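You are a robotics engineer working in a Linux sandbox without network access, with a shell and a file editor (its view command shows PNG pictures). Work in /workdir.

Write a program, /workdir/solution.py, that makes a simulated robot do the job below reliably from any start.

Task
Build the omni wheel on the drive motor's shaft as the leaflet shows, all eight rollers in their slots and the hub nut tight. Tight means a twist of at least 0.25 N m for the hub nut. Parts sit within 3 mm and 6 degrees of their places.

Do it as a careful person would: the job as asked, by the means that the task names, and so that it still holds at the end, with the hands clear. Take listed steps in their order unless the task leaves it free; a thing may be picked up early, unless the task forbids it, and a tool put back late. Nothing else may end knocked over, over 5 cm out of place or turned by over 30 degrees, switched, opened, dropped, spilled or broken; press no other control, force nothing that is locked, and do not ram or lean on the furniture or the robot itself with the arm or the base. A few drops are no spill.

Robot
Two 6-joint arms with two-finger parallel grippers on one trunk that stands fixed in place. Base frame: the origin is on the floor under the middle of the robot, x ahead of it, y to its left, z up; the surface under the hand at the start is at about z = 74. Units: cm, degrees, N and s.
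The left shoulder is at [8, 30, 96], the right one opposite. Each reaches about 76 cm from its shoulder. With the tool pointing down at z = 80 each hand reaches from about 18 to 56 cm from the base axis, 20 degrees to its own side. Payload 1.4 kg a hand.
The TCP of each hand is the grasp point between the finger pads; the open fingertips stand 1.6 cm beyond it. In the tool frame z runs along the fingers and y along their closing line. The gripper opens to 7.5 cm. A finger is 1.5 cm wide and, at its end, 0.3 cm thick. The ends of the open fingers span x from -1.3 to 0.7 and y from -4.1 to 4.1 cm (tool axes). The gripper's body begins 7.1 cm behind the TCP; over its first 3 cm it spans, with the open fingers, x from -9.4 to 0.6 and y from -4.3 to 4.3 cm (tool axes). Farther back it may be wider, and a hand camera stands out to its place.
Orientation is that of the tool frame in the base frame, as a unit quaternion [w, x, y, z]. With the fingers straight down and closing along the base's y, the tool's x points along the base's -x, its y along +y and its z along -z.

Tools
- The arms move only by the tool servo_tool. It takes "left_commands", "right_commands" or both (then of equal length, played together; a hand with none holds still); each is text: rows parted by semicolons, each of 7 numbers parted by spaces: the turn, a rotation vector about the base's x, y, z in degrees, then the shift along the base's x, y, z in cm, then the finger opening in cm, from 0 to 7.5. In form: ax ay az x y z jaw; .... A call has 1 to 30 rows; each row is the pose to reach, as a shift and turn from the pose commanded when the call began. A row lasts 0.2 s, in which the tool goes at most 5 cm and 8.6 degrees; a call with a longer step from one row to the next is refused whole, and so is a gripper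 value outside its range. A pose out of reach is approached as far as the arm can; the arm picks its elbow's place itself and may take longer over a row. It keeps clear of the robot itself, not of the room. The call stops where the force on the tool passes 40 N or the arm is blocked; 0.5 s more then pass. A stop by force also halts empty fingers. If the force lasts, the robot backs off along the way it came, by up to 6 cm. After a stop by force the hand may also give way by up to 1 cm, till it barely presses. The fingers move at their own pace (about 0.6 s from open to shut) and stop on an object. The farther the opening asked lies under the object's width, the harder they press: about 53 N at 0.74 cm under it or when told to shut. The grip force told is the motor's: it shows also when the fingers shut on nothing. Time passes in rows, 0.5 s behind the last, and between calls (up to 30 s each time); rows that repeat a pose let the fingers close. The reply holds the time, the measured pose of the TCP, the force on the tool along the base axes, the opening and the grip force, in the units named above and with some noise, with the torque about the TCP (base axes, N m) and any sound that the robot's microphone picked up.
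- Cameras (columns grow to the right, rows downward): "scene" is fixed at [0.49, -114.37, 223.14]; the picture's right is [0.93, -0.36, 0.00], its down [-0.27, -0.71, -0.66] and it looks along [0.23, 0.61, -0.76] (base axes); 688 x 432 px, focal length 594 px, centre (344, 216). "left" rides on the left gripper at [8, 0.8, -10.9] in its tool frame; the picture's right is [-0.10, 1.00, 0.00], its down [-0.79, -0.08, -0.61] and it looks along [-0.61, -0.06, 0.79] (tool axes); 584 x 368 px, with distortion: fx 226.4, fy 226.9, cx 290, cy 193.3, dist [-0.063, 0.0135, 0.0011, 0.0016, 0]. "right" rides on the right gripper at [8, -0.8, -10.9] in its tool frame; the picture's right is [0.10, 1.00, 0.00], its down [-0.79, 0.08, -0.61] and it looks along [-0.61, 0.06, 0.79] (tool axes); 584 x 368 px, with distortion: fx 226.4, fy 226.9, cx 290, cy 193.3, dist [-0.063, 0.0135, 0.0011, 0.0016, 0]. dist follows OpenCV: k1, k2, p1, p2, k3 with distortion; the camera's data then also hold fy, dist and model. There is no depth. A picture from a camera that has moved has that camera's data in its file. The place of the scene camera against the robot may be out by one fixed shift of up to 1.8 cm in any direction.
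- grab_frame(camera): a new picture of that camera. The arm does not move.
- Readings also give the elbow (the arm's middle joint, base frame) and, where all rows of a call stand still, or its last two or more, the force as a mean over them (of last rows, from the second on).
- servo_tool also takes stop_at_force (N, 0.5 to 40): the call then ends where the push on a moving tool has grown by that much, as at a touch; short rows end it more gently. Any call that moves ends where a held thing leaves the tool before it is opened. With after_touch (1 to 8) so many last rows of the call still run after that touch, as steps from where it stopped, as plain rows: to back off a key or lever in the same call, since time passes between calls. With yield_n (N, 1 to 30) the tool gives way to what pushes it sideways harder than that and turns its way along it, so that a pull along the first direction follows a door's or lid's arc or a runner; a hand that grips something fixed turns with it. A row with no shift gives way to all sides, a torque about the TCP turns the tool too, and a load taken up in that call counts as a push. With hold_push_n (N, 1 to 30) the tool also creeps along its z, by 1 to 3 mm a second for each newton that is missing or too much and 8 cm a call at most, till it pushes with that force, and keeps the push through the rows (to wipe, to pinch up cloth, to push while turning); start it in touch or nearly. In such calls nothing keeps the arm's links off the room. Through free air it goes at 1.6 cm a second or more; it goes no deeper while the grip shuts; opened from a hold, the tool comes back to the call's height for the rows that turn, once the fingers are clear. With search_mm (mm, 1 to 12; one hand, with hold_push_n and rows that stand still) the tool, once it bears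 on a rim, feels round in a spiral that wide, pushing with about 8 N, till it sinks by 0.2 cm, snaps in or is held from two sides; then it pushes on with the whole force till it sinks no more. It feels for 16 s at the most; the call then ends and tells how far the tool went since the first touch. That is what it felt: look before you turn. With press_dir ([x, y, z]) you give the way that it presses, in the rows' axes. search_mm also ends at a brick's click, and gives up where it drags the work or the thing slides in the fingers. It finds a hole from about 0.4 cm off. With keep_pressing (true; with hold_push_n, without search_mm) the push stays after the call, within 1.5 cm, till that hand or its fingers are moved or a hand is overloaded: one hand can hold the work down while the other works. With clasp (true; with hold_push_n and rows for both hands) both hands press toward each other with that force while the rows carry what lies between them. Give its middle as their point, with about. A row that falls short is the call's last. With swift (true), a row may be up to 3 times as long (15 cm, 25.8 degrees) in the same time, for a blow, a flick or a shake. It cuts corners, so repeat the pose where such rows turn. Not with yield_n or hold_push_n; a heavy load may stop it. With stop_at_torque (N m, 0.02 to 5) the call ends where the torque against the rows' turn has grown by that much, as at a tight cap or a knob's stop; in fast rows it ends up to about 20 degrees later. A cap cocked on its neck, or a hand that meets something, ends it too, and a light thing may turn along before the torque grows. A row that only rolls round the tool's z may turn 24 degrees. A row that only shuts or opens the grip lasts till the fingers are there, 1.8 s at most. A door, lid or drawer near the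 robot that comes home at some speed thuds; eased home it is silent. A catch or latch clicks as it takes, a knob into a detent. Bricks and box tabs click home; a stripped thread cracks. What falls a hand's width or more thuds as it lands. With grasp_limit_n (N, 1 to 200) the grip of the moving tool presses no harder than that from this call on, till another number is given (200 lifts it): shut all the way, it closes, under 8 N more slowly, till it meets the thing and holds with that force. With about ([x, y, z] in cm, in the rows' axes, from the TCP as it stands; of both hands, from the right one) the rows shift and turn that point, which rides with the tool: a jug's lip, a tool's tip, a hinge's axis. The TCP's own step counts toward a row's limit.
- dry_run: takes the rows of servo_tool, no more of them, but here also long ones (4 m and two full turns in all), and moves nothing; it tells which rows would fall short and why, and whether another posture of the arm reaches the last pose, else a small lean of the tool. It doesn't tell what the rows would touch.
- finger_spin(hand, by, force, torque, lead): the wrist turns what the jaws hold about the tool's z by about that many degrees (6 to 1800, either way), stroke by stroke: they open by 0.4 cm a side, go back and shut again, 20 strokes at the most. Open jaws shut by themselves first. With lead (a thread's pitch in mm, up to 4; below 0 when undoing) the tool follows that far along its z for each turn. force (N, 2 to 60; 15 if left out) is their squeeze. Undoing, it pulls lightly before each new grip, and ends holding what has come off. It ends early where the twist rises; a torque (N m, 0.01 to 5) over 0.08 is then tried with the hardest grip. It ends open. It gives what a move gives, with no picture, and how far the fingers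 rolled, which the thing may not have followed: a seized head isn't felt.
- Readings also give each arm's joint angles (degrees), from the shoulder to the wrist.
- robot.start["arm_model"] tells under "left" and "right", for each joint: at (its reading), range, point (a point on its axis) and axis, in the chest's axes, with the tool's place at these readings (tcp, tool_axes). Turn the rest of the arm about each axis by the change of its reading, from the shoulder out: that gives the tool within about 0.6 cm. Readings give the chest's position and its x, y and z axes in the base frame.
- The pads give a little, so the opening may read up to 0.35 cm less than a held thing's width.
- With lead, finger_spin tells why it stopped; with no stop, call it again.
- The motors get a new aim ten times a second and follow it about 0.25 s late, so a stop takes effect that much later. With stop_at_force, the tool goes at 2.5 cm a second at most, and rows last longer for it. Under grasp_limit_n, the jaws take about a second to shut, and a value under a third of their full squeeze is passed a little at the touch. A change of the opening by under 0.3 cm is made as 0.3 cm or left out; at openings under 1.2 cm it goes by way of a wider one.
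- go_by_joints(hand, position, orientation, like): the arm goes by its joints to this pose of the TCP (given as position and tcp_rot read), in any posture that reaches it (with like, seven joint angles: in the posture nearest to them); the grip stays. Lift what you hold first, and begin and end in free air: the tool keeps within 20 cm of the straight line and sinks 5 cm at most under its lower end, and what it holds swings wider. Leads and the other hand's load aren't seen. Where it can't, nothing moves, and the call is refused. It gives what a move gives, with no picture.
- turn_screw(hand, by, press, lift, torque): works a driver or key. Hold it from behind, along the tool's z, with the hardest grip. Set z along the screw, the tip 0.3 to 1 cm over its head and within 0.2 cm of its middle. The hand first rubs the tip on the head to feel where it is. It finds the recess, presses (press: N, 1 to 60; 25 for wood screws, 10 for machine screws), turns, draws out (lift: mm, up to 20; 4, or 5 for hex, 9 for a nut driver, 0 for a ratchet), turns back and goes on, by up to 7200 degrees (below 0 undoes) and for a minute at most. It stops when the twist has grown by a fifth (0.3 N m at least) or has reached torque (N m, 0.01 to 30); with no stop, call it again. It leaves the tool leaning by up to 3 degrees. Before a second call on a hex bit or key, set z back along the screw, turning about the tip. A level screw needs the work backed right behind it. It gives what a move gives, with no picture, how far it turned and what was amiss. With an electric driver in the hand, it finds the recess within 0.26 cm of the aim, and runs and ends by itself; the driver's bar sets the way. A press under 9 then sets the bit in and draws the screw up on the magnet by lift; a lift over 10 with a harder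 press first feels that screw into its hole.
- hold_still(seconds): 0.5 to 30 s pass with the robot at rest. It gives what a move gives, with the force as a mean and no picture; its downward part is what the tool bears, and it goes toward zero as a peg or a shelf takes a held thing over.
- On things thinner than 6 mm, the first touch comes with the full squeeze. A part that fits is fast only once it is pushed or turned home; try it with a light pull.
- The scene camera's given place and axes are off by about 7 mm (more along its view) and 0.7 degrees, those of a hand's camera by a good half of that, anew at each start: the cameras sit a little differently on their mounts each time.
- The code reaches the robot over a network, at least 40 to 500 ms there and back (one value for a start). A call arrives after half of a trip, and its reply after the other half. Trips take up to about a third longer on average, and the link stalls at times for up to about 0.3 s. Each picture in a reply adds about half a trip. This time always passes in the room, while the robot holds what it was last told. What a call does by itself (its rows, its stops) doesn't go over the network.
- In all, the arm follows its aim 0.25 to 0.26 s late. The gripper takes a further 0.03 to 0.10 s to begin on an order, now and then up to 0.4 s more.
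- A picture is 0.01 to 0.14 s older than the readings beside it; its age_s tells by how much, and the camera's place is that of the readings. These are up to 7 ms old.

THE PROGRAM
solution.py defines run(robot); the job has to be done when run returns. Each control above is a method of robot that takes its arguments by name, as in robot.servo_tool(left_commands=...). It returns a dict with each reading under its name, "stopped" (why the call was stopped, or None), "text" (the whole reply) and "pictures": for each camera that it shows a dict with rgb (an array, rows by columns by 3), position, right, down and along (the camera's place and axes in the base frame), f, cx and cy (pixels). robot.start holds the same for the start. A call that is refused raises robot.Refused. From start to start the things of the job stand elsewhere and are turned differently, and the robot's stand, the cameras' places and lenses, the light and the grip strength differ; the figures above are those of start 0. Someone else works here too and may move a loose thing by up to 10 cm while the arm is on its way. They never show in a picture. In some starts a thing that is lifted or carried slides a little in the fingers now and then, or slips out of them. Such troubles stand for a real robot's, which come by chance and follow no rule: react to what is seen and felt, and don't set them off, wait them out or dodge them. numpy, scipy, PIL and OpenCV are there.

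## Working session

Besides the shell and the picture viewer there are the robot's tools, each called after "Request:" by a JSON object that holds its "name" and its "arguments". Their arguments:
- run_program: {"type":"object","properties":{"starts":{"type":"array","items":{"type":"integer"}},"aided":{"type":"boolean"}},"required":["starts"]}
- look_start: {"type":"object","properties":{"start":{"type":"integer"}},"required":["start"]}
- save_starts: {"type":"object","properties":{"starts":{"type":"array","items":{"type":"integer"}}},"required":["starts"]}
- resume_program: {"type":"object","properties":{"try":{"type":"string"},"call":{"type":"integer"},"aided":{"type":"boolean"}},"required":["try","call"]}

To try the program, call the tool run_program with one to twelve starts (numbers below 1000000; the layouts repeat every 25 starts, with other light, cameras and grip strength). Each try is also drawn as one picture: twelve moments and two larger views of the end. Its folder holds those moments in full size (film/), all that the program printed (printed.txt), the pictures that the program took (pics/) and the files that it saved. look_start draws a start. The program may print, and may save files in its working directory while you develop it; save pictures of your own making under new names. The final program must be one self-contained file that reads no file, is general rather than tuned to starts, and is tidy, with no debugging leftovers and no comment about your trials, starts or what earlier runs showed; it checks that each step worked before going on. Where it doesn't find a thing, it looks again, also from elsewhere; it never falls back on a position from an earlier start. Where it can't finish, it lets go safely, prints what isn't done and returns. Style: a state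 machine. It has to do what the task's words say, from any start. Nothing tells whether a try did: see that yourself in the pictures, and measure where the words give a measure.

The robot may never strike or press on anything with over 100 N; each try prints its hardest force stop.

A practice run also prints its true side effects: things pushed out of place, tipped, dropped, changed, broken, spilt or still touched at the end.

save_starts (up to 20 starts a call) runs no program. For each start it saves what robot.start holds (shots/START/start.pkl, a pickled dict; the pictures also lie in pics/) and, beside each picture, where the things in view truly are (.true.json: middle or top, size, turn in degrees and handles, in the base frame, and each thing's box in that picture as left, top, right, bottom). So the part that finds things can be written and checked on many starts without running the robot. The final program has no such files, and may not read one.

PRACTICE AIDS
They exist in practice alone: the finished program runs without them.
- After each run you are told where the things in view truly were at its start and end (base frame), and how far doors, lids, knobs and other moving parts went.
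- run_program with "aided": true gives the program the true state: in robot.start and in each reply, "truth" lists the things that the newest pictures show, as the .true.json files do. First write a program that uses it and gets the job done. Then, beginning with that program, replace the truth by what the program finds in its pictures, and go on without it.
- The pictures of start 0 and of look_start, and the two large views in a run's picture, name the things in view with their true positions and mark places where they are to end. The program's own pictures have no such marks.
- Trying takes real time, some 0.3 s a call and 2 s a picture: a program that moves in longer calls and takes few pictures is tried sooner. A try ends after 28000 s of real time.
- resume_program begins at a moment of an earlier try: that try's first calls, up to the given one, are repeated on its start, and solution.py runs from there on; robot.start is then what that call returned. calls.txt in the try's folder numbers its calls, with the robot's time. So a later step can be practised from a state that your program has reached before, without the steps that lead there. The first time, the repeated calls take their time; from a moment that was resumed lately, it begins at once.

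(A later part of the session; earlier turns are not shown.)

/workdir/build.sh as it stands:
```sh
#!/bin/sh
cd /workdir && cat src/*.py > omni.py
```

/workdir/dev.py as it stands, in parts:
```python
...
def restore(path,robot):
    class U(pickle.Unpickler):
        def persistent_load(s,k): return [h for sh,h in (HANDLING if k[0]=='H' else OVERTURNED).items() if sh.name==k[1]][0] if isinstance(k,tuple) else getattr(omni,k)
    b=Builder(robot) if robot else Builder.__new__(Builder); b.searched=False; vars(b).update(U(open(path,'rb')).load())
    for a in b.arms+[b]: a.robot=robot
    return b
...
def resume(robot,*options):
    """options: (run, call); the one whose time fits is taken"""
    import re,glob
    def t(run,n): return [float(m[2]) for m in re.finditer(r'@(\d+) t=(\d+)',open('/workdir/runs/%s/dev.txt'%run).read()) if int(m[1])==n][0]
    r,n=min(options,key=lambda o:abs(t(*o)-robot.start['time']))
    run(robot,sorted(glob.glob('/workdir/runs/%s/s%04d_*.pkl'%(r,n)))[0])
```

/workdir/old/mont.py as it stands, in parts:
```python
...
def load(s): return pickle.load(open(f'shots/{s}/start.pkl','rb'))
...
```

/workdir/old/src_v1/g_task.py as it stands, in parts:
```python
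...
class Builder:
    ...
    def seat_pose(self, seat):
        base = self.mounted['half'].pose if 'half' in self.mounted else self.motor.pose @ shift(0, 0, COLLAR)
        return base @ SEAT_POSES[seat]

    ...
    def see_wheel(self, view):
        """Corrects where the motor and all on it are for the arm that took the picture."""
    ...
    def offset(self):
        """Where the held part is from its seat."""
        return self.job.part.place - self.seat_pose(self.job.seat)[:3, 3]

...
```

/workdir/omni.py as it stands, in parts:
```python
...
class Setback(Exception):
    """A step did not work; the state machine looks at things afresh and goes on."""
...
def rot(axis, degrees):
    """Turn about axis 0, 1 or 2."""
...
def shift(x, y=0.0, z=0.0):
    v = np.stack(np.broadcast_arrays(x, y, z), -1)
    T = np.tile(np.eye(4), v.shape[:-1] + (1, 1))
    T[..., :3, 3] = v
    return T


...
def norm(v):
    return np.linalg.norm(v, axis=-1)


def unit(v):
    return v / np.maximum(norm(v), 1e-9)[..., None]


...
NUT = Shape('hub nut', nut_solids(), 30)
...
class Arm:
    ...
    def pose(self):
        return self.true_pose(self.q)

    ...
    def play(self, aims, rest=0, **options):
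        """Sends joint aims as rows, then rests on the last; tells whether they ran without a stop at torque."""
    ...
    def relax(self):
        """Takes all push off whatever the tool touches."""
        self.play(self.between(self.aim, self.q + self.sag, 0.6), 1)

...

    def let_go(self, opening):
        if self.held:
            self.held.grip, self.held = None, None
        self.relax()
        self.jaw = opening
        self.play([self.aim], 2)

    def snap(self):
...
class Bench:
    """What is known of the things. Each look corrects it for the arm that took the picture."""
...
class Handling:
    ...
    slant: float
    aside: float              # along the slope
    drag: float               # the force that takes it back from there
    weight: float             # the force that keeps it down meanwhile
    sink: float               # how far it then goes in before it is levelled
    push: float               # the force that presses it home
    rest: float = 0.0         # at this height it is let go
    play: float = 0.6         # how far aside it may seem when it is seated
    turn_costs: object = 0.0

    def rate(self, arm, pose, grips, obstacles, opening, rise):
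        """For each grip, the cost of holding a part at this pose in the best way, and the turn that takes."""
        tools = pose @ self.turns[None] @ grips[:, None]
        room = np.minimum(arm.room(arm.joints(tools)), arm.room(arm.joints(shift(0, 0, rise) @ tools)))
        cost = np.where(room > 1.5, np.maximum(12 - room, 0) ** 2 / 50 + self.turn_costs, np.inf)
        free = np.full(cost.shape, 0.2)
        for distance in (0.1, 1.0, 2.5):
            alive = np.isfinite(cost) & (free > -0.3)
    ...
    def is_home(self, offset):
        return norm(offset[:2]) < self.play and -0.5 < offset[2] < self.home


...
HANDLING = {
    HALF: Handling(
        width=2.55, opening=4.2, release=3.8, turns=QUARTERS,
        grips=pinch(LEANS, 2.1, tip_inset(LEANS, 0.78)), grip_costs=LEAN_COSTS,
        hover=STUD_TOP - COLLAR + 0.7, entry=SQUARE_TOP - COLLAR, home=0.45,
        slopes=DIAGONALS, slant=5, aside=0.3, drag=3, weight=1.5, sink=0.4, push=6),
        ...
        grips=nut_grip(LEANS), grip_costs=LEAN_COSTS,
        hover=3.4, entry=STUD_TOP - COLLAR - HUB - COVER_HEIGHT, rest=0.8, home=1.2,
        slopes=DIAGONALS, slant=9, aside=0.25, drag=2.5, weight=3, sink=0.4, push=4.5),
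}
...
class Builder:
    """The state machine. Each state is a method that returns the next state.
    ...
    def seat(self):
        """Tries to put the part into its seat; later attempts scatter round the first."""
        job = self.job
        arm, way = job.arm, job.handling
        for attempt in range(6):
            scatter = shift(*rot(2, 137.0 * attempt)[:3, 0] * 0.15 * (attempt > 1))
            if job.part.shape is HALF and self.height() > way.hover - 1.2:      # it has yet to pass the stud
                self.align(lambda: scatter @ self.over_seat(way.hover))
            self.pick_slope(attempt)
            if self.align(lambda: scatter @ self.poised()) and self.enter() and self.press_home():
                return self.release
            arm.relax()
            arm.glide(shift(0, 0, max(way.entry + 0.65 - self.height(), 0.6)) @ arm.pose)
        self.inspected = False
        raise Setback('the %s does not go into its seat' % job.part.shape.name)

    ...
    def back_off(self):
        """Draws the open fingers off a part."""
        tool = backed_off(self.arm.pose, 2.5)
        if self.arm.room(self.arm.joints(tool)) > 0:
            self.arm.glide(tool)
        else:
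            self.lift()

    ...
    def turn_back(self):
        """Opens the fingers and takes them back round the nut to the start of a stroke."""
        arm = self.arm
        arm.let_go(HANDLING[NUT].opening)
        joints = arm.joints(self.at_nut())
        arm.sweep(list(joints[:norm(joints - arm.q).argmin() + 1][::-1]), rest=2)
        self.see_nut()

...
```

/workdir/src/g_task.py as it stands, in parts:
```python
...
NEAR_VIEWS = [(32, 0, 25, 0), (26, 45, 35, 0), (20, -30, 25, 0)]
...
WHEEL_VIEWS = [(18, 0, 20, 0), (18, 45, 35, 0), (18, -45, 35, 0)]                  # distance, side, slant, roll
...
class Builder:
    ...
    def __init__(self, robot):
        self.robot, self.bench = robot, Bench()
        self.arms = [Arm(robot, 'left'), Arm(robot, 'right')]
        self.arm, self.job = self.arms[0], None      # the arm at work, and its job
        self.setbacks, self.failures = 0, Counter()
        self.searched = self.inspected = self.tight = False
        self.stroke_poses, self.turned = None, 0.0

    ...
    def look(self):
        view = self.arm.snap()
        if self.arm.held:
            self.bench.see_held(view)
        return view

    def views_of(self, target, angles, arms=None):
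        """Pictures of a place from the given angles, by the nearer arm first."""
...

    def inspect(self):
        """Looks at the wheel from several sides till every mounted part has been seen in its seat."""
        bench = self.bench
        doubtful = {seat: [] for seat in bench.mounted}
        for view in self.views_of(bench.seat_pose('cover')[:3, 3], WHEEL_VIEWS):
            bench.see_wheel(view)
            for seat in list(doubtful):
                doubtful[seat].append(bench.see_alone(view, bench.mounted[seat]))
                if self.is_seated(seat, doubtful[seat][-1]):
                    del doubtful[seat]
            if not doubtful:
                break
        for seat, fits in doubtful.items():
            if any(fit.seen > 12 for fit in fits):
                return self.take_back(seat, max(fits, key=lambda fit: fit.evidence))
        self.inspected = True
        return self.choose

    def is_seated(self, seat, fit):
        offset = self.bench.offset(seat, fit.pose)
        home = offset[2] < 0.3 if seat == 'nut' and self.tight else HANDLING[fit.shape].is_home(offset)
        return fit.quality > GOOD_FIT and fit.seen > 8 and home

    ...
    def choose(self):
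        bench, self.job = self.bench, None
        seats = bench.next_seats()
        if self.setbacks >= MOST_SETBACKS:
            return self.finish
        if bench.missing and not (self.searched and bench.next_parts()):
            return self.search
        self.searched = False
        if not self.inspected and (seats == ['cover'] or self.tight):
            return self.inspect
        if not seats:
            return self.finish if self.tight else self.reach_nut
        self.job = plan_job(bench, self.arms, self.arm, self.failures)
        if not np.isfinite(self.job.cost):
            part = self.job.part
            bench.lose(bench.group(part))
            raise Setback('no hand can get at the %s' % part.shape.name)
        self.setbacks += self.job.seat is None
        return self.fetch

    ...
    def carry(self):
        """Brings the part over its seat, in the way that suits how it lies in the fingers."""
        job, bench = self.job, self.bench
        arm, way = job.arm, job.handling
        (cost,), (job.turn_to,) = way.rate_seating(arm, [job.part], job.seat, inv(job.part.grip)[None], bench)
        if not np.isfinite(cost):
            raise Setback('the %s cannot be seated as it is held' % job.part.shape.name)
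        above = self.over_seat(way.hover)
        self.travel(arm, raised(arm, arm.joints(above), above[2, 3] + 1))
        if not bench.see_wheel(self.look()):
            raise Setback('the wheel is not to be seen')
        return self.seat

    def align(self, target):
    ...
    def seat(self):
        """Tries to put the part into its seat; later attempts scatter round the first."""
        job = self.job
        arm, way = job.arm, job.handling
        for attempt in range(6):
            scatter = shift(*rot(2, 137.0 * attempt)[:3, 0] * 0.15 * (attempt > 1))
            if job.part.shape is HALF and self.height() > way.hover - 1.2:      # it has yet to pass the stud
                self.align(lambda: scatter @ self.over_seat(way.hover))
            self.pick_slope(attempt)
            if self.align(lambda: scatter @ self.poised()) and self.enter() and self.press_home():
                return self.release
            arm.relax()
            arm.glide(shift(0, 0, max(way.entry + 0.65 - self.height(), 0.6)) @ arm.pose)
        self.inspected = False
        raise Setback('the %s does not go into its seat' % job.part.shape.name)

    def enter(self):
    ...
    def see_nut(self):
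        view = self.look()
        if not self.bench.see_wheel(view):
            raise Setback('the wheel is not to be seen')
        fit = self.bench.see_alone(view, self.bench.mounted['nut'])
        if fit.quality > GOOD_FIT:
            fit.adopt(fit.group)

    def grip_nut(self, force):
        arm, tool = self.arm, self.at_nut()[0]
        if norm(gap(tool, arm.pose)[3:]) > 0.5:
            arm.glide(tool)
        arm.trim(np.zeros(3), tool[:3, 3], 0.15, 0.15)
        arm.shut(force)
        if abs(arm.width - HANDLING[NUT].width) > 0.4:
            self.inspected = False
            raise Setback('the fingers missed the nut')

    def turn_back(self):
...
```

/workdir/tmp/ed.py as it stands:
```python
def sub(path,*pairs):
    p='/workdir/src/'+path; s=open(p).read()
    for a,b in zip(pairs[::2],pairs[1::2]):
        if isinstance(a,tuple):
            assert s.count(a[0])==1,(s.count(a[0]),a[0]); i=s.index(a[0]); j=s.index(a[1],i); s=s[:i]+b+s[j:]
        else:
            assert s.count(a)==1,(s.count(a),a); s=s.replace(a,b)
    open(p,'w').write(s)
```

View /workdir/tmp/m.png

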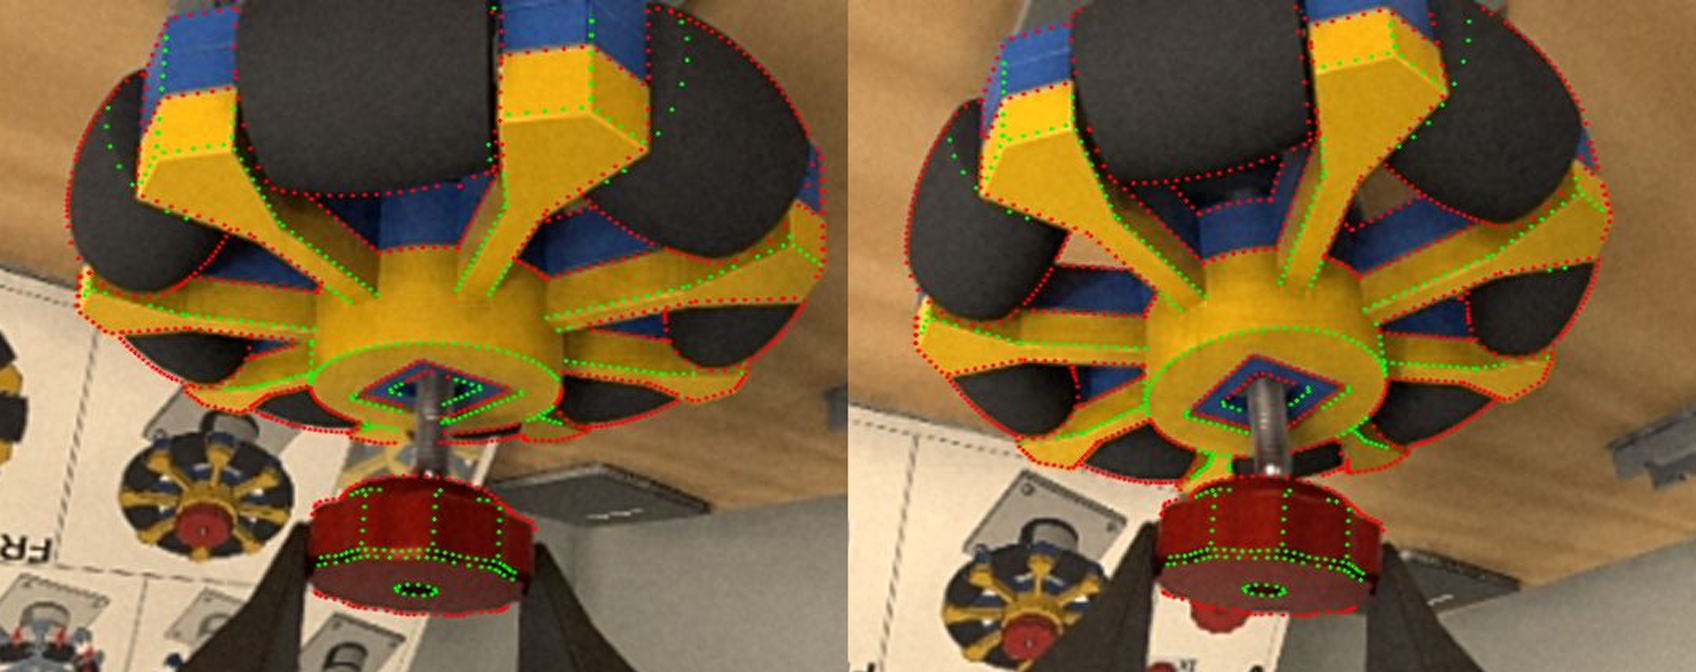

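```bash
cd /workdir/tmp && cat > e1.py <<'EOF'
from ed import sub
sub('g_task.py', '''        """Tries to put the part into its seat; later attempts scatter round the first."""''',
 '''        """Tries to put the part into its seat; later attempts scatter along the line of sight, which is least sure."""''',
 '''        for attempt in range(6):
            scatter = shift(*rot(2, 137.0 * attempt)[:3, 0] * 0.15 * (attempt > 1))
''', '''        for attempt, nearer in enumerate((0, 0, 0.15, -0.15, 0.3, -0.3)):
            scatter = shift(*unit(arm.pose[:3, 0] * [1, 1, 0]) * (way.seems_nearer + nearer))
''')
sub('f_plan.py', '''    turn_costs: object = 0.0
''', '''    seems_nearer: float = 0.0     # to the camera than it is, while it is held
    turn_costs: object = 0.0
''', "rest=0.8, home=1.2,\n", "rest=0.8, home=1.2, seems_nearer=0.12,\n")
EOF
python e1.py; cd ..; ./build.sh; awk 'length>120' omni.py
cat > solution.py <<'EOF'
import sys
sys.path.insert(0,'/workdir')
import dev, omni
from dev import *
def stop(b): raise RuntimeError('enough')
def run(robot):
    Builder.reach_nut=lambda b: None
    dev.resume(robot,('055_start142',363),('055_start148',398),('055_start151',349))
EOF
grep -h "^SEAT" runs/055_start142/dev.txt runs/055_start148/dev.txt runs/055_start151/dev.txt | grep -E "@(363|398|349) "; grep -h "^SEAT" runs/055_start143/dev.txt | tail -1; grep -h "^SEAT" runs/043_start104/dev.txt | tail -1
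```

```text
SEAT @363 t=684
SEAT @398 t=804
SEAT @349 t=695
SEAT @410 t=869
SEAT @348 t=771
```

```bash
cd /workdir && cat > solution.py <<'EOF'
import sys
sys.path.insert(0,'/workdir')
import dev, omni
from dev import *
def run(robot):
    Builder.reach_nut=lambda b: None
    dev.resume(robot,('055_start142',363),('055_start148',398),('055_start151',349),('055_start143',410))
EOF
```

```text
(no output)
```

Request:
{"name": "resume_program", "arguments": {"try": "055_start142", "call": 363}}

```text
start 142: the program ran to its end; ended at 707 s after 13 calls; force stops 0; side effects: none; picture: runs/056_start142/film.png
truly, at the start (base frame, cm): slotted wheel half middle [37.5, 19.6, 75.4], turned 115.0 degrees; wheel cover middle [57.7, -8.2, 74.9], turned 97.0 degrees; roller middle [38.2, 36.1, 76.1], turned -59.0 degrees; roller middle [42.1, 38.4, 76.1], turned -59.0 degrees; roller middle [46.1, 40.8, 76.1], turned -59.0 degrees; roller middle [50.0, 43.1, 76.1], turned -59.0 degrees; roller middle [44.6, -27.0, 76.1], turned -70.0 degrees; roller middle [49.0, -25.4, 76.1], turned -70.0 degrees; roller middle [53.3, -23.9, 76.1], turned -70.0 degrees; roller middle [57.6, -22.3, 76.1], turned -70.0 degrees; hub nut middle [66.6, -43.1, 74.9], turned -38.0 degrees; roller cradle middle [44.1, 39.6, 75.1], turned -59.0 degrees; roller cradle middle [51.2, -24.6, 75.1], turned -70.0 degrees
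truly, at the end (base frame, cm): slotted wheel half middle [49.5, 5.0, 83.2], turned 89.0 degrees; wheel cover middle [49.5, 5.0, 83.9], turned 89.0 degrees; roller middle [53.8, 9.2, 82.6], turned -46.0 degrees; roller middle [55.5, 4.9, 82.6], turned -91.0 degrees; roller middle [45.4, 9.4, 82.6], turned 44.0 degrees; roller middle [49.6, 11.0, 82.6], turned -1.0 degrees; roller middle [49.4, -1.0, 82.6], turned 0.0 degrees; roller middle [53.7, 0.7, 82.6], turned 44.0 degrees; roller middle [45.2, 0.8, 82.6], turned -46.0 degrees; roller middle [43.5, 5.1, 82.6], turned 89.0 degrees; hub nut middle [49.5, 5.0, 86.4], turned -46.0 degrees; roller cradle middle [44.0, 39.5, 75.1], turned -59.0 degrees; roller cradle middle [51.1, -24.6, 75.1], turned -70.0 degrees; wheel leaflet middle [81.5, 13.4, 87.3], turned -95.0 degrees
Not done: the nut is not tight
half:0/0/0 roller:0/0/0 cover:0/0/0 nut:1/1/1 real 10 s
```

Request:
{"name": "resume_program", "arguments": {"try": "055_start151", "call": 349}}

```text
start 151: the program ran to its end; ended at 760 s after 35 calls; force stops 0; side effects: none; picture: runs/057_start151/film.png
truly, at the start (base frame, cm): slotted wheel half middle [39.2, 33.7, 75.4], turned -34.0 degrees; wheel cover middle [48.4, -1.4, 74.9], turned 17.0 degrees; roller middle [37.0, 51.1, 76.1], turned -86.0 degrees; roller middle [41.6, 51.4, 76.1], turned -86.0 degrees; roller middle [46.1, 51.7, 76.1], turned -86.0 degrees; roller middle [50.7, 52.0, 76.1], turned -86.0 degrees; roller middle [46.0, -22.1, 76.1], turned -78.0 degrees; roller middle [50.5, -21.2, 76.1], turned -78.0 degrees; roller middle [55.1, -20.2, 76.1], turned -78.0 degrees; roller middle [59.6, -19.3, 76.1], turned -78.0 degrees; hub nut middle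 [51.2, -34.4, 74.9], turned 37.0 degrees; roller cradle middle [52.9, -20.7, 75.1], turned -78.0 degrees; roller cradle middle [43.9, 51.6, 75.1], turned -86.0 degrees; parts board middle [39.7, -71.0, 74.8], turned -90.0 degrees; tape measure middle [83.0, -32.0, 77.3], turned -65.0 degrees
truly, at the end (base frame, cm): slotted wheel half middle [44.5, 15.0, 83.2], turned -90.0 degrees; wheel cover middle [44.5, 15.0, 83.9], turned 0.0 degrees; roller middle [40.3, 19.2, 82.6], turned -135.0 degrees; roller middle [44.5, 21.0, 82.6], turned 180.0 degrees; roller middle [48.8, 19.2, 82.6], turned 135.0 degrees; roller middle [50.6, 15.0, 82.6], turned 90.0 degrees; roller middle [48.8, 10.8, 82.6], turned -135.0 degrees; roller middle [44.5, 9.0, 82.6], turned 180.0 degrees; roller middle [38.5, 14.9, 82.6], turned -90.0 degrees; roller middle [40.3, 10.8, 82.6], turned 135.0 degrees; hub nut middle [44.5, 15.0, 86.4], turned 45.0 degrees; roller cradle middle [43.8, 51.6, 75.1], turned -86.0 degrees; wheel leaflet middle [76.9, 16.8, 87.3], turned -93.0 degrees; roller cradle middle [52.5, -20.7, 75.1], turned -78.0 degrees
Not done: the nut is not tight
half:0/0/0 roller:0/0/0 cover:0/0/0 nut:3/1/1 real 23 s
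```

Request:
{"name": "resume_program", "arguments": {"try": "055_start143", "call": 410}}

```text
start 143: the program ran to its end; ended at 899 s after 15 calls; force stops 0; side effects: none; picture: runs/058_start143/film.png
truly, at the start (base frame, cm): slotted wheel half middle [62.1, 23.4, 75.4], turned -82.0 degrees; wheel cover middle [56.9, -13.0, 74.9], turned 174.0 degrees; roller middle [47.2, 39.6, 76.1], turned -99.0 degrees; roller middle [51.7, 39.0, 76.1], turned -99.0 degrees; roller middle [56.3, 38.3, 76.1], turned -99.0 degrees; roller middle [60.8, 37.6, 76.1], turned -99.0 degrees; roller middle [49.1, -28.8, 76.1], turned -125.0 degrees; roller middle [52.9, -31.4, 76.1], turned -125.0 degrees; roller middle [56.7, -34.1, 76.1], turned -125.0 degrees; roller middle [60.4, -36.7, 76.1], turned -125.0 degrees; hub nut middle [38.2, -13.5, 74.9], turned 74.0 degrees; roller cradle middle [54.8, -32.8, 75.1], turned -125.0 degrees; roller cradle middle [54.0, 38.6, 75.1], turned -99.0 degrees
truly, at the end (base frame, cm): slotted wheel half middle [49.5, 5.0, 83.2], turned -90.0 degrees; wheel cover middle [49.5, 5.0, 83.9], turned -179.0 degrees; roller middle [55.6, 5.0, 82.6], turned 90.0 degrees; roller middle [45.3, 9.2, 82.6], turned -134.0 degrees; roller middle [49.5, 11.0, 82.6], turned -180.0 degrees; roller middle [53.7, 9.3, 82.6], turned 136.0 degrees; roller middle [49.6, -1.0, 82.6], turned -180.0 degrees; roller middle [45.3, 0.8, 82.6], turned 135.0 degrees; roller middle [43.5, 4.9, 82.6], turned -90.0 degrees; roller middle [53.8, 0.7, 82.6], turned -135.0 degrees; hub nut middle [49.5, 5.0, 86.4], turned 166.0 degrees; wheel leaflet middle [83.6, 7.4, 87.3], turned -92.0 degrees; roller cradle middle [53.7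, 38.7, 75.1], turned -99.0 degrees; roller cradle middle [54.6, -32.6, 75.1], turned -125.0 degrees
Not done: the nut is not tight
half:0/0/0 roller:0/0/0 cover:0/0/0 nut:1/1/1 real 12 s
```

```bash
cd /workdir && python - <<'EOF'
import pickle,glob,re,numpy as np
for d in sorted(glob.glob('runs/055_*')):
    C=pickle.load(open(d+'/calls.pkl','rb')); txt=open(d+'/dev.txt').read()
    n=int(re.findall(r'FIRM_UP @(\d+)',txt)[-1]); tw=[]
    for nm,kw,out in C[n+1:]:
        if nm!='servo_tool': break
        side=[k for k in kw if k.endswith('commands')][0].split('_')[0]
        tw.append(out[side+'_torque'][2])
    F=max(max(np.linalg.norm(o[s+'_wrist_force']) for s in('left','right')) for nm,kw,o in C[1:] if 'left_wrist_force' in o)
    print(d[-3:],'firm_ups',txt.count('FIRM_UP'),'strokes',txt.count('STROKE'),'max twist %.2f'%max(tw),'maxF %.0f'%F,np.round(tw[-12:],2))
EOF
grep -h '!!' runs/055_*/dev.txt | sed 's/[0-9.]\+/N/g' | sort | uniq -c
```

```text
140 firm_ups 1 strokes 17 max twist 0.79 maxF 16 [-0.04  0.29  0.34  0.07  0.39  0.53  0.64  0.79 -0.41 -0.05  0.    0.04]
141 firm_ups 1 strokes 13 max twist 0.79 maxF 6 [-0.04 -0.05  0.31  0.42  0.49  0.59  0.7   0.79 -0.23 -0.02 -0.03  0.03]
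142 firm_ups 1 strokes 16 max twist 0.71 maxF 7 [-0.01 -0.06  0.38  0.45  0.57  0.71 -0.18 -0.02 -0.02  0.02]
143 firm_ups 1 strokes 16 max twist 0.88 maxF 8 [-0.05  0.46  0.65  0.67  0.88 -0.68 -0.02  0.02  0.02]
144 firm_ups 1 strokes 16 max twist 0.74 maxF 6 [-0.04  0.42  0.5   0.6   0.74 -0.07 -0.02 -0.03  0.05]
147 firm_ups 1 strokes 20 max twist 0.84 maxF 9 [-0.14  0.3   0.41  0.56  0.66  0.84 -0.25 -0.05  0.    0.02]
148 firm_ups 1 strokes 21 max twist 0.80 maxF 6 [ 0.38  0.35  0.17  0.35  0.48  0.58  0.68  0.8  -0.14 -0.04 -0.06 -0.01]
149 firm_ups 1 strokes 14 max twist 0.74 maxF 8 [-0.08  0.36  0.42  0.4   0.6   0.64  0.74 -0.08 -0.04 -0.01  0.03]
150 firm_ups 1 strokes 14 max twist 0.75 maxF 6 [-0.01 -0.08  0.11  0.36  0.45  0.52  0.64  0.75 -0.26 -0.04  0.    0.  ]
151 firm_ups 1 strokes 13 max twist 0.78 maxF 7 [-0.03  0.32  0.44  0.52  0.65  0.78 -0.2   0.    0.    0.03]
152 firm_ups 1 strokes 13 max twist 0.71 maxF 6 [-0.02 -0.01  0.3   0.36  0.46  0.5   0.59  0.71 -0.19 -0.07 -0.01  0.05]
153 firm_ups 1 strokes 13 max twist 0.73 maxF 6 [-0.01  0.44  0.53  0.64  0.73 -0.13  0.01 -0.03  0.  ]
      1     !! N heard: thud
      1     !! stopped N stopped in row N (left hand): the held thing left the tool; the commanded pose is now the measured one
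      8     !! stopped N stopped in row N (left hand): the torque grew by the amount asked; the commanded pose is now the measured one
      4     !! stopped N stopped in row N (right hand): the torque grew by the amount asked; the commanded pose is now the measured one
```

```bash
cd /workdir && python - <<'EOF'
import pickle,glob,re,numpy as np
from scipy.spatial.transform import Rotation as R
np.set_printoptions(precision=2,suppress=True,linewidth=200)
for d in ['runs/055_start143','runs/055_start140','runs/055_start144']:
    C=pickle.load(open(d+'/calls.pkl','rb')); txt=open(d+'/dev.txt').read()
    n=int(re.findall(r'FIRM_UP @(\d+)',txt)[-1]); R0=None; print(d)
    for nm,kw,out in C[n+1:]:
        if nm!='servo_tool': break
        s=[k for k in kw if k.endswith('commands')][0].split('_')[0]
        w,x,y,z=out[s+'_tcp_rot']; r=R.from_quat([x,y,z,w]); R0=R0 or r
        print(len(kw[s+'_commands'].split(';')),'turn',(r*R0.inv()).as_rotvec(degrees=True),'p',np.array(out[s+'_position']),'F',out[s+'_wrist_force'],'T',out[s+'_torque'],out[s+'_width'],out[s+'_joint angles'])
    print(re.findall(r'seated nut.*',txt)); print(txt[txt.rindex('FIRM_UP'):][:1500])
EOF
```

```text
runs/055_start143
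3 turn [0. 0. 0.] p [49.49  4.98 86.73] F [-3.0, 2.2, 0.2] T [-0.19, -0.25, -0.05] 4.59 [35.1, 56.5, 0.0, 47.1, 72.5, 119.8, 78.2]
3 turn [-0.42 -0.03 -2.26] p [49.57  5.29 86.71] F [3.8, -4.2, 1.1] T [0.45, 0.3, 0.46] 4.59 [34.6, 54.3, 0.0, 51.1, 69.0, 119.3, 75.1]
3 turn [-0.72 -0.17 -5.28] p [49.54  5.32 86.68] F [3.5, -5.0, 2.2] T [0.54, 0.59, 0.65] 4.59 [34.5, 52.3, 0.0, 54.7, 65.4, 118.8, 71.7]
3 turn [-1.09  0.07 -7.59] p [49.51  5.29 86.68] F [3.1, -5.1, 0.4] T [0.45, 0.31, 0.67] 4.59 [34.4, 51.1, 0.0, 57.1, 62.9, 118.0, 68.9]
3 turn [ -1.32   0.12 -10.14] p [49.47  5.31 86.65] F [3.6, -5.0, 2.2] T [0.56, 0.68, 0.88] 4.59 [34.2, 49.6, 0.0, 59.8, 60.1, 117.3, 65.8]
5 turn [ -1.22   0.16 -10.11] p [49.46  5.17 86.64] F [-3.8, 4.4, -5.0] T [-0.45, -0.61, -0.68] 4.59 [34.4, 50.0, 0.0, 59.1, 60.6, 117.4, 66.1]
3 turn [-1.73 -0.12 -8.27] p [49.46  5.16 87.19] F [-1.9, 1.2, 0.1] T [-0.05, 0.01, -0.02] 6.36 [34.4, 50.1, 0.0, 57.6, 62.5, 117.4, 68.3]
8 turn [-1.12  0.88 -8.23] p [49.16  5.45 89.81] F [0.6, -0.5, 0.0] T [-0.02, 0.0, 0.02] 6.36 [34.3, 50.4, 0.0, 51.1, 69.9, 117.4, 68.3]
17 turn [ 10.71  23.79 -95.94] p [47.29  4.7  91.69] F [-0.3, 0.9, 0.5] T [0.02, -0.01, 0.02] 6.36 [35.5, 52.4, 0.0, 43.0, 73.7, 96.3, -20.7]
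['seated nut True [-0.01 0.00 0.73]', 'seated nut True [-0.05 0.03 0.12]']
FIRM_UP @544 t=1304
   trim 544 f[-3.2, 2.0, 0.4] w6.44 tw-0.01
   shut 545 f[-3.0, 2.2, 0.2] w4.59 tw-0.05
   relax 550 f[-3.8, 4.4, -5.0] w4.59 tw-0.68
   let_go 551 f[-1.9, 1.2, 0.1] w6.36 tw-0.02
   glide 552 f[0.6, -0.5, 0.0] w6.36 tw0.02
CHOOSE @552 t=1319
INSPECT @552 t=1319
   sweep 553 f[-0.3, 0.9, 0.5] w6.36 tw0.02
   fit 554 slotted half q0.75 n447 e188 b-0.04 [0.58 0.03 0.34 0.13 -0.03 0.04] 
   fit 554 slotted half q0.70 n95 e25 b0.12 [-0.38 0.32 -0.22 -0.05 0.03 0.20] x2
   seated half True [-0.06 0.03 0.20]
   fit 554 roller q0.84 n14 e6 b-0.13 [1.30 0.01 -1.37 -0.30 -0.02 0.31] x2
   seated roller 1 False [-0.01 0.30 0.31]
   fit 554 roller q0.72 n20 e9 b-0.31 [-1.23 -1.24 -1.08 -0.00 -0.03 0.09] x2
   seated roller 2 True [-0.02 0.03 0.09]
   fit 554 roller q0.94 n7 e4 b-0.01 [-0.31 0.31 0.42 -0.03 0.02 -0.04] 
   seated roller 8 False [-0.00 0.03 -0.04]
   fit 554 roller q0.94 n14 e8 b-0.25 [0.00 -0.49 0.51 0.01 0.04 -0.00] 
   seated roller 7 True [0.01 0.04 -0.00]
   fit 554 roller q0.69 n20 e7 b-0.42 [-1.49 -1.50 0.33 0.04 0.05 0.26] x2
   seated roller 6 False [-0.01 0.06 0.26]
   fit 554 roller q0.87 n29 e13 b-0.17 [2.85 0.00 0.69 -0.01 -0.04 0.08] 
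   seated roller 5 True [0.04 -0.01 0.08]
   fit 554 roller q0.86 n27 e14 b-0.18 [-0.00 -1.22 -0.88 0.01 -0.01 0.02] 
   seated roller 3 True [-0.01 0.01 0.02]
   fit 554 roller q0.75 n19 e11 b-0.20 [-0.27 0.28 0.00 -0.02 0.07 0.18] x2
   seated roller 4 True [-0.04 -0.07 0.18]
   fit 554 cover q0.90 n187 e1
runs/055_start140
3 turn [0. 0. 0.] p [53.6   3.1  87.24] F [-1.3, 1.5, 0.6] T [-0.17, 0.02, -0.04] 4.69 [36.3, 58.2, 0.0, 45.2, 62.6, 126.7, 76.3]
3 turn [ 0.07 -0.52 -2.77] p [53.76  3.46 87.5 ] F [1.1, -2.3, 1.4] T [0.06, -0.06, 0.29] 4.69 [35.9, 54.9, 0.0, 51.2, 57.1, 126.3, 72.2]
3 turn [-0.03 -0.65 -5.52] p [53.65  3.49 87.53] F [0.9, -2.2, 1.0] T [-0.09, -0.13, 0.34] 4.67 [35.7, 52.4, 0.0, 55.9, 52.7, 125.4, 68.9]
3 turn [ 0.42 -0.83 -9.99] p [53.47  3.48 87.59] F [0.4, -2.2, 0.2] T [-0.11, -0.12, 0.07] 4.62 [35.6, 49.5, 0.0, 61.4, 47.2, 124.2, 63.5]
3 turn [  0.5   -1.32 -12.79] p [53.31  3.52 87.63] F [0.6, -3.2, 1.6] T [0.03, -0.06, 0.39] 4.58 [35.6, 47.4, 0.0, 65.5, 42.9, 123.4, 60.2]
3 turn [  0.56  -1.58 -15.44] p [53.32  3.57 87.7 ] F [-0.1, -1.8, 1.7] T [0.04, -0.05, 0.53] 4.58 [35.3, 45.9, 0.0, 68.3, 39.7, 122.3, 57.0]
3 turn [  0.37  -1.67 -18.28] p [53.34  3.63 87.75] F [1.0, -3.1, 0.7] T [0.12, 0.03, 0.64] 4.56 [35.0, 44.4, 0.0, 71.1, 36.5, 120.9, 53.6]
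3 turn [  0.64  -2.17 -20.85] p [53.29  3.69 87.78] F [1.8, -3.5, -0.1] T [0.21, 0.11, 0.79] 4.56 [34.7, 43.0, 0.0, 73.9, 33.3, 119.8, 50.5]
4 turn [  0.4   -1.87 -20.9 ] p [53.16  3.55 87.66] F [-1.4, 3.3, -4.2] T [-0.28, -0.35, -0.41] 4.56 [34.9, 43.2, 0.0, 73.7, 33.6, 119.7, 50.8]
3 turn [ -0.18  -2.14 -20.13] p [53.28  3.43 88.13] F [-1.8, 1.7, -0.9] T [-0.03, 0.01, -0.05] 6.37 [34.9, 43.2, 0.0, 72.6, 34.7, 119.7, 51.8]
8 turn [  0.29  -1.53 -20.29] p [53.21  3.43 90.62] F [-0.4, -0.1, -0.7] T [0.0, 0.03, 0.0] 6.37 [35.0, 42.7, 0.0, 67.5, 41.1, 119.8, 51.8]
17 turn [  23.41   21.38 -103.66] p [51.59  3.02 93.  ] F [-2.6, 2.0, -0.2] T [-0.02, -0.03, 0.04] 6.37 [33.3, 55.3, 0.0, 35.2, 69.7, 90.4, -32.7]
['seated nut True [-0.03 -0.05 0.75]', 'seated nut True [-0.09 0.05 0.15]']
FIRM_UP @551 t=1299
   trim 551 f[-2.1, 2.2, 0.2] w6.44 tw0.01
   shut 552 f[-1.3, 1.5, 0.6] w4.69 tw-0.04
   relax 560 f[-1.4, 3.3, -4.2] w4.56 tw-0.41
   let_go 561 f[-1.8, 1.7, -0.9] w6.37 tw-0.05
   glide 562 f[-0.4, -0.1, -0.7] w6.37 tw0.00
CHOOSE @562 t=1317
INSPECT @562 t=1317
   sweep 563 f[-2.6, 2.0, -0.2] w6.37 tw0.04
   fit 564 slotted half q0.78 n449 e207 b0.04 [0.52 -0.58 -0.10 0.58 0.07 0.21] 
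   fit 564 slotted half q0.61 n78 e14 b-0.02 [-0.12 -0.09 0.09 -0.05 0.03 0.08] x2
   seated half True [-0.05 0.03 0.08]
   fit 564 roller q0.74 n19 e7 b-0.36 [0.06 0.00 -1.21 -0.25 -0.02 0.33] x2
   seated roller 1 False [-0.02 0.25 0.33]
   fit 564 roller q0.73 n22 e9 b-0.24 [-1.68 -1.65 -1.00 -0.01 -0.04 0.14] x2
   seated roller 2 True [-0.02 0.04 0.14]
   fit 564 roller q1.00 n6 e4 b-0.01 [-0.19 0.19 0.27 -0.03 0.03 -0.04] 
   seated roller 8 False [-0.00 0.04 -0.04]
   fit 564 roller q0.87 n11 e6 b0.07 [0.00 -0.25 0.57 -0.01 0.03 -0.06] 
   seated roller 7 True [-0.01 0.03 -0.06]
   fit 564 roller q0.71 n28 e8 b-0.20 [-0.60 -0.02 1.99 -0.01 0.01 0.34] x2
   seated roller 5 False [-0.01 -0.01 0.34]
   fit 564 roller q0.75 n20 e9 b-0.18 [-1.19 -1.17 1.04 -0.02 -0.02 0.03] x2
   seated roller 6 True [0.00 -0.03 0.03]
   fit 564 roller q0.85 n30 e15 b0.07 [-0.01 -0.63 0.14 -0.03 -0.02 -0.10] 
   seated roller 3 True [0.03 0.02 -0.10]
   fit 564 roller q0.82 n17 e11 b-0.20 [0.07 -0.07 0.01 -0.06 0.07 0.15] x2
   seated roller 4 True [-0.01 -0.09 0.15]
   fit 564 cover q0.
runs/055_start144
3 turn [0. 0. 0.] p [48.96  4.63 86.95] F [-1.5, 2.1, 0.3] T [-0.36, -0.17, -0.04] 4.6 [33.6, 53.9, 0.0, 50.5, 69.2, 112.8, 70.8]
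3 turn [-0.22 -0.29 -2.04] p [49.07  4.87 86.98] F [2.8, -2.8, -0.4] T [0.32, 0.07, 0.42] 4.6 [33.2, 52.4, 0.0, 53.0, 66.8, 112.5, 68.4]
3 turn [-0.32 -0.59 -4.68] p [49.05  4.89 86.96] F [2.1, -3.3, -0.1] T [0.41, 0.06, 0.5] 4.6 [33.2, 51.0, 0.0, 55.7, 64.1, 112.2, 65.3]
3 turn [-0.35 -0.67 -7.37] p [49.05  4.92 86.96] F [2.2, -3.6, 1.8] T [0.28, -0.03, 0.6] 4.6 [33.1, 50.2, 0.0, 57.3, 62.3, 111.7, 62.5]
3 turn [ -0.46  -0.52 -10.04] p [49.01  4.93 86.97] F [1.7, -3.8, 0.6] T [0.31, -0.08, 0.74] 4.6 [33.0, 49.4, 0.0, 58.8, 60.5, 111.0, 59.6]
5 turn [ -0.46  -0.52 -10.04] p [48.97  4.85 86.93] F [0.5, 0.3, -1.8] T [0.42, 0.2, -0.07] 4.6 [33.2, 49.5, 0.0, 58.7, 60.7, 111.2, 59.7]
3 turn [-0.65 -0.53 -9.1 ] p [48.95  4.81 86.93] F [-0.3, 0.8, -0.8] T [-0.01, -0.01, -0.02] 6.4 [33.2, 49.5, 0.0, 58.7, 60.8, 111.2, 60.7]
8 turn [-0.38 -0.08 -8.78] p [48.68  4.93 89.53] F [0.5, -0.1, -0.6] T [-0.02, 0.04, -0.03] 6.4 [33.2, 49.3, 0.0, 53.1, 67.3, 111.2, 61.2]
15 turn [ 10.35  12.85 -86.12] p [47.56  3.14 92.94] F [-0.9, 1.8, 0.7] T [-0.01, -0.02, 0.05] 6.4 [36.4, 55.3, 0.0, 34.6, 77.1, 96.8, -14.3]
['seated nut True [-0.04 0.00 0.79]', 'seated nut True [-0.13 0.05 0.19]']
FIRM_UP @505 t=1196
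   trim 505 f[-3.3, 2.5, -0.7] w6.42 tw0.01
   shut 506 f[-1.5, 2.1, 0.3] w4.60 tw-0.04
   relax 511 f[0.5, 0.3, -1.8] w4.60 tw-0.07
   let_go 512 f[-0.3, 0.8, -0.8] w6.40 tw-0.02
   glide 513 f[0.5, -0.1, -0.6] w6.40 tw-0.03
CHOOSE @513 t=1210
INSPECT @513 t=1210
   sweep 514 f[-0.9, 1.8, 0.7] w6.40 tw0.05
   fit 515 slotted half q0.89 n450 e256 b0.16 [0.26 0.19 0.46 0.20 0.11 0.00] 
   fit 515 slotted half q0.79 n75 e28 b0.13 [-0.14 0.17 -0.10 -0.05 0.00 0.15] x2
   seated half True [-0.05 0.00 0.15]
   fit 515 roller q0.86 n20 e9 b-0.03 [-1.68 -1.67 -0.73 -0.07 -0.09 0.12] 
   seated roller 2 True [-0.01 0.11 0.12]
   fit 515 roller q1.00 n13 e8 b0.26 [0.88 -0.00 0.34 -0.29 -0.08 0.19] 
   seated roller 1 True [-0.08 0.29 0.19]
   fit 515 roller q0.95 n26 e17 b-0.04 [-0.00 -2.92 -0.14 -0.00 0.04 0.05] 
   seated roller 3 True [0.00 -0.04 0.05]
   fit 515 roller q0.89 n27 e17 b0.00 [-0.76 0.75 -0.11 0.01 0.04 0.13] 
   seated roller 4 True [-0.04 -0.02 0.13]
   fit 515 roller q1.00 n12 e7 b0.04 [-0.59 0.59 -0.20 -0.04 0.08 0.03] 
   seated roller 8 True [0.03 0.09 0.03]
   fit 515 roller q0.75 n30 e11 b-0.23 [-1.73 0.01 0.02 -0.09 0.02 0.52] x2
   seated roller 5 False [-0.02 -0.10 0.52]
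   fit 515 roller q0.85 n23 e13 b-0.05 [-2.05 -2.05 0.36 0.03 0.02 0.11] 
   seated roller 6 True [0.01 0.03 0.11]
   fit 515 roller q0.90 n16 e8 b-0.04 [0.00 0.50 -0.08 -0.00 -0.00 -0.03] 
   seated roller 7 True [-0.00 -0.00 -0.03]
   fit 515 cover q0.97 n182 e149 b0.2
```

```bash
cd /workdir/tmp && cat > e1.py <<'EOF'
from ed import sub
sub('d_arm.py', '''    def let_go(self, opening):
        if self.held:
            self.held.grip, self.held = None, None
        self.relax()
        self.jaw = opening
        self.play([self.aim], 2)
''', '''    def open(self, opening):
        self.jaw = opening
        self.play([self.aim], 2)

    def let_go(self, opening):
        if self.held:
            self.held.grip, self.held = None, None
        self.relax()
        self.open(opening)
''')
sub('g_task.py', '''                arm.let_go(HANDLING[NUT].opening)
                self.back_off()
''', '''                arm.open(HANDLING[NUT].opening)     # under load: easing off first could twist the nut back
                self.back_off()
''')
EOF
python e1.py; cd ..; ./build.sh; awk 'length>120' omni.py
cat > solution.py <<'EOF'
import sys
sys.path.insert(0,'/workdir')
import dev, omni
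from dev import *
def run(robot):
    dev.resume(robot,('055_start143',544),('055_start148',int(__import__('re').findall(r'FIRM_UP @(\d+)',open('/workdir/runs/055_start148/dev.txt').read())[-1])))
EOF
grep FIRM_UP runs/055_start148/dev.txt runs/055_start143/dev.txt runs/055_start140/dev.txt
```

```text
runs/055_start148/dev.txt:FIRM_UP @592 t=1305
runs/055_start143/dev.txt:FIRM_UP @544 t=1304
runs/055_start140/dev.txt:FIRM_UP @551 t=1299
```

Request:
{"name": "resume_program", "arguments": {"try": "055_start143", "call": 544}}

```text
start 143: the program ran to its end; ended at 1356 s after 27 calls; force stops 0; side effects: none; picture: runs/059_start143/film.png
truly, at the start (base frame, cm): slotted wheel half middle [62.1, 23.4, 75.4], turned -82.0 degrees; wheel cover middle [56.9, -13.0, 74.9], turned 174.0 degrees; roller middle [47.2, 39.6, 76.1], turned -99.0 degrees; roller middle [51.7, 39.0, 76.1], turned -99.0 degrees; roller middle [56.3, 38.3, 76.1], turned -99.0 degrees; roller middle [60.8, 37.6, 76.1], turned -99.0 degrees; roller middle [49.1, -28.8, 76.1], turned -125.0 degrees; roller middle [52.9, -31.4, 76.1], turned -125.0 degrees; roller middle [56.7, -34.1, 76.1], turned -125.0 degrees; roller middle [60.4, -36.7, 76.1], turned -125.0 degrees; hub nut middle [38.2, -13.5, 74.9], turned 74.0 degrees; roller cradle middle [54.8, -32.8, 75.1], turned -125.0 degrees; roller cradle middle [54.0, 38.6, 75.1], turned -99.0 degrees
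truly, at the end (base frame, cm): slotted wheel half middle [49.5, 5.0, 83.2], turned -90.0 degrees; wheel cover middle [49.5, 5.0, 83.9], turned -179.0 degrees; roller middle [55.6, 5.0, 82.6], turned 90.0 degrees; roller middle [45.3, 9.2, 82.6], turned -134.0 degrees; roller middle [49.5, 11.0, 82.6], turned -180.0 degrees; roller middle [53.7, 9.3, 82.6], turned 136.0 degrees; roller middle [49.6, -1.0, 82.6], turned -180.0 degrees; roller middle [45.3, 0.8, 82.6], turned 135.0 degrees; roller middle [43.5, 4.9, 82.6], turned -90.0 degrees; roller middle [53.8, 0.7, 82.6], turned -135.0 degrees; hub nut middle [49.5, 5.0, 85.7], turned 156.0 degrees; wheel leaflet middle [83.6, 7.4, 87.3], turned -92.0 degrees; roller cradle middle [54.6, -32.6, 75.1], turned -125.0 degrees; roller cradle middle [53.7, 38.7, 75.1], turned -99.0 degrees
@593 Setback: the fingers missed the nut
@594 Setback: the right arm fell short of its aim
@601 Setback: the wheel is not to be seen
@607 Setback: the wheel is not to be seen
@613 Setback: the wheel is not to be seen
@619 i.py", line 1428, in run
    state = state()
  File "/workdir/dev.py", line 33, in g
    r=f(self,*a,**k); after(self,r,*a,**k); return r
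  File "/workdir/omni.py", line 1748, in reach_nut
    self.see_nut()
    ~~~~~~~~~~~~^^
  File "/workdir/omni.py", line 1759, in see_nut
    raise Setback('the wheel is not to be seen')
          ~~~~~~~^^^^^^^^^^^^^^^^^^^^^^^^^^^^^^^
  File "/workdir/dev.py", line 106, in si
    if SEEN[-4:]==[a]*4 and 'slipped' not in a[0]: raise RuntimeError('repeats')
                                                   ^^^^^^^^^^^^^^^^^^^^^^^^^^^^^
RuntimeError: repeats

half:0/0/0 roller:0/0/0 cover:0/0/0 nut:0/0/0 real 16 s
```

```bash
cd /workdir && python - <<'EOF'
import glob,re
for d in sorted(glob.glob('runs/04[58]_*')+glob.glob('runs/055_*')):
    txt=open(d+'/dev.txt').read(); out=[]
    for blk in txt.split('\nINSPECT')[1:]:
        blk=re.split(r'\n[A-Z_]+ @',blk)[0]
        views=re.split(r'\n   sweep',blk)[1:]
        out.append('/'.join(str(len(re.findall(r'seated .* False',v))) for v in views if 'seated' in v))
    print(d[-12:],out,'|',len(re.findall(r'RELEASE[^A-Z]*seated .* False',txt)),txt.count('wheel is not to be seen'))
EOF
```

```text
045_start110 ['0', '2/0'] | 0 0
045_start112 ['0', '0'] | 0 0
045_start114 ['0', '3/1/0'] | 0 0
045_start115 ['1/0', '1/0'] | 1 0
045_start116 ['0', '2/1/0'] | 0 0
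045_start117 ['1/0', '2/1/1/0'] | 0 0
045_start118 ['0', '3/0'] | 0 0
045_start119 ['0', '2/1/1/0'] | 0 0
045_start120 ['0', '2/0'] | 0 0
045_start121 [] | 0 0
045_start122 ['0', '0'] | 0 0
045_start127 ['0', '1/1/0'] | 0 0
048_start123 ['0', '1/0'] | 0 0
048_start124 [] | 0 0
048_start125 ['0', '0'] | 0 0
048_start126 ['2/0', '1/0'] | 0 0
048_start128 ['0', '0'] | 0 0
048_start129 ['0', '1/1/0'] | 0 0
048_start134 ['0', '1/0'] | 0 0
048_start136 ['0', '1/0'] | 0 0
048_start138 ['0', '1/1/0'] | 0 0
048_start139 ['0', '2/1/0'] | 0 0
048_start145 ['0', '1/0'] | 0 0
048_start146 ['0', '2/1/1/0'] | 0 0
055_start140 ['0', '3/0'] | 0 0
055_start141 ['0', '1/1/0'] | 0 0
055_start142 ['0', '1/0'] | 0 0
055_start143 ['1/0', '3/1/0'] | 0 0
055_start144 ['0', '1/1/1/0'] | 0 0
055_start147 ['0', '0'] | 0 0
055_start148 ['0', '1/0'] | 0 0
055_start149 ['0', '0'] | 0 0
055_start150 ['0', '1/0'] | 0 0
055_start151 ['0', '3/1/0'] | 0 0
055_start152 ['0', '1/0'] | 0 0
055_start153 ['0', '1/0'] | 0 0
```

```bash
cd /workdir/tmp && cat > e1.py <<'EOF'
from ed import sub
sub('g_task.py', '''        home = offset[2] < 0.3 if seat == 'nut' and self.tight else HANDLING[fit.shape].is_home(offset)
''', '''        if seat == 'nut' and self.tight:
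            home = offset[2] < 0.3
        elif fit.shape is ROLLER and 'cover' in self.bench.mounted:     # the cover hides much of it
            home = norm(offset) < 0.7
        else:
            home = HANDLING[fit.shape].is_home(offset)
''', '''        for seat, fits in doubtful.items():
''', '''        for seat, fits in reversed(doubtful.items()):
''', '''    def inspect(self):
''', '''    def find_wheel(self):
        """Looks for the wheel from other sides."""
        views = self.views_of(self.bench.seat_pose('cover')[:3, 3], WHEEL_VIEWS + NEAR_VIEWS)
        self.need_wheel(any(self.bench.see_wheel(view) for view in views))
        return self.choose

    def need_wheel(self, seen):
        self.wheel_lost = not seen
        if not seen:
            raise Setback('the wheel is not to be seen')

    def inspect(self):
''', '''        if not bench.see_wheel(self.look()):
            raise Setback('the wheel is not to be seen')
        return self.seat
''', '''        self.need_wheel(bench.see_wheel(self.look()))
        return self.seat
''', '''        if not self.bench.see_wheel(view):
            raise Setback('the wheel is not to be seen')
''', '''        self.need_wheel(self.bench.see_wheel(view))
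''', '''        if bench.missing and not (self.searched''', '''        if self.wheel_lost:
            return self.find_wheel
        if bench.missing and not (self.searched''',
"self.searched = self.inspected = self.tight = False", "self.wheel_lost = self.searched = self.inspected = self.tight = False",
'''            self.inspected = False
            raise Setback('the fingers missed the nut')
''', '''            raise Setback('the fingers missed the nut')
''')
EOF
grep -n "inspected" ../src/g_task.py; grep -rn "missed the nut" ../runs/*/dev.txt | head
```

```text
30:        self.searched = self.inspected = self.tight = False
140:        self.inspected = True
173:        if not self.inspected and (seats == ['cover'] or self.tight):
302:        self.inspected = False
380:            self.inspected = False
415:                self.tight, self.inspected = True, False
../runs/059_start143/dev.txt:4:** SETBACK 593 the fingers missed the nut
```

```bash
cd /workdir/tmp && python - <<'EOF'
s=open('e1.py').read()
i=s.index(",\n'''            self.inspected = False")
s=s[:i]+''',
"(seats == ['cover'] or self.tight)", "seats in (['cover'], [])")
'''
open('e1.py','w').write(s)
EOF
python e1.py; cd ..; ./build.sh; awk 'length>120' omni.py; sed -i 's/b.searched=False; vars/b.searched=b.wheel_lost=False; vars/; s/"'"'rake'"'"/"'"'find_wheel'"'"/' dev.py; sed -i "s/'rake'/'find_wheel'/" dev.py
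cat > solution.py <<'EOF'
import sys
sys.path.insert(0,'/workdir')
import dev, omni
from dev import *
def run(robot):
    orig=Bench.see_wheel; n=[0]
    def once(b,view):
        n[0]+=1
        return orig(b,view) if n[0]>1 else False
    Bench.see_wheel=once
    dev.resume(robot,('055_start143',544))
EOF
```

```text
(no output)
```

Request:
{"name": "resume_program", "arguments": {"try": "055_start143", "call": 544}}

```text
start 143: the program ran to its end; ended at 1334 s after 16 calls; force stops 0; side effects: none; picture: runs/060_start143/film.png
truly, at the start (base frame, cm): slotted wheel half middle [62.1, 23.4, 75.4], turned -82.0 degrees; wheel cover middle [56.9, -13.0, 74.9], turned 174.0 degrees; roller middle [47.2, 39.6, 76.1], turned -99.0 degrees; roller middle [51.7, 39.0, 76.1], turned -99.0 degrees; roller middle [56.3, 38.3, 76.1], turned -99.0 degrees; roller middle [60.8, 37.6, 76.1], turned -99.0 degrees; roller middle [49.1, -28.8, 76.1], turned -125.0 degrees; roller middle [52.9, -31.4, 76.1], turned -125.0 degrees; roller middle [56.7, -34.1, 76.1], turned -125.0 degrees; roller middle [60.4, -36.7, 76.1], turned -125.0 degrees; hub nut middle [38.2, -13.5, 74.9], turned 74.0 degrees; roller cradle middle [54.8, -32.8, 75.1], turned -125.0 degrees; roller cradle middle [54.0, 38.6, 75.1], turned -99.0 degrees
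truly, at the end (base frame, cm): slotted wheel half middle [49.5, 5.0, 83.2], turned -90.0 degrees; wheel cover middle [49.5, 5.0, 83.9], turned -179.0 degrees; roller middle [55.6, 5.0, 82.6], turned 90.0 degrees; roller middle [45.3, 9.2, 82.6], turned -134.0 degrees; roller middle [49.5, 11.0, 82.6], turned -180.0 degrees; roller middle [53.7, 9.3, 82.6], turned 135.0 degrees; roller middle [49.6, -1.0, 82.6], turned -180.0 degrees; roller middle [45.3, 0.8, 82.6], turned 135.0 degrees; roller middle [43.5, 4.9, 82.6], turned -90.0 degrees; roller middle [53.8, 0.7, 82.6], turned -135.0 degrees; hub nut middle [49.5, 5.0, 85.7], turned 137.0 degrees; roller cradle middle [54.6, -32.6, 75.1], turned -125.0 degrees; roller cradle middle [53.7, 38.7, 75.1], turned -99.0 degrees
@550 Setback: the left arm fell short of its aim
The wheel is built and its nut is tight.
half:0/0/0 roller:0/0/0 cover:0/0/0 nut:0/0/0 real 11 s
```

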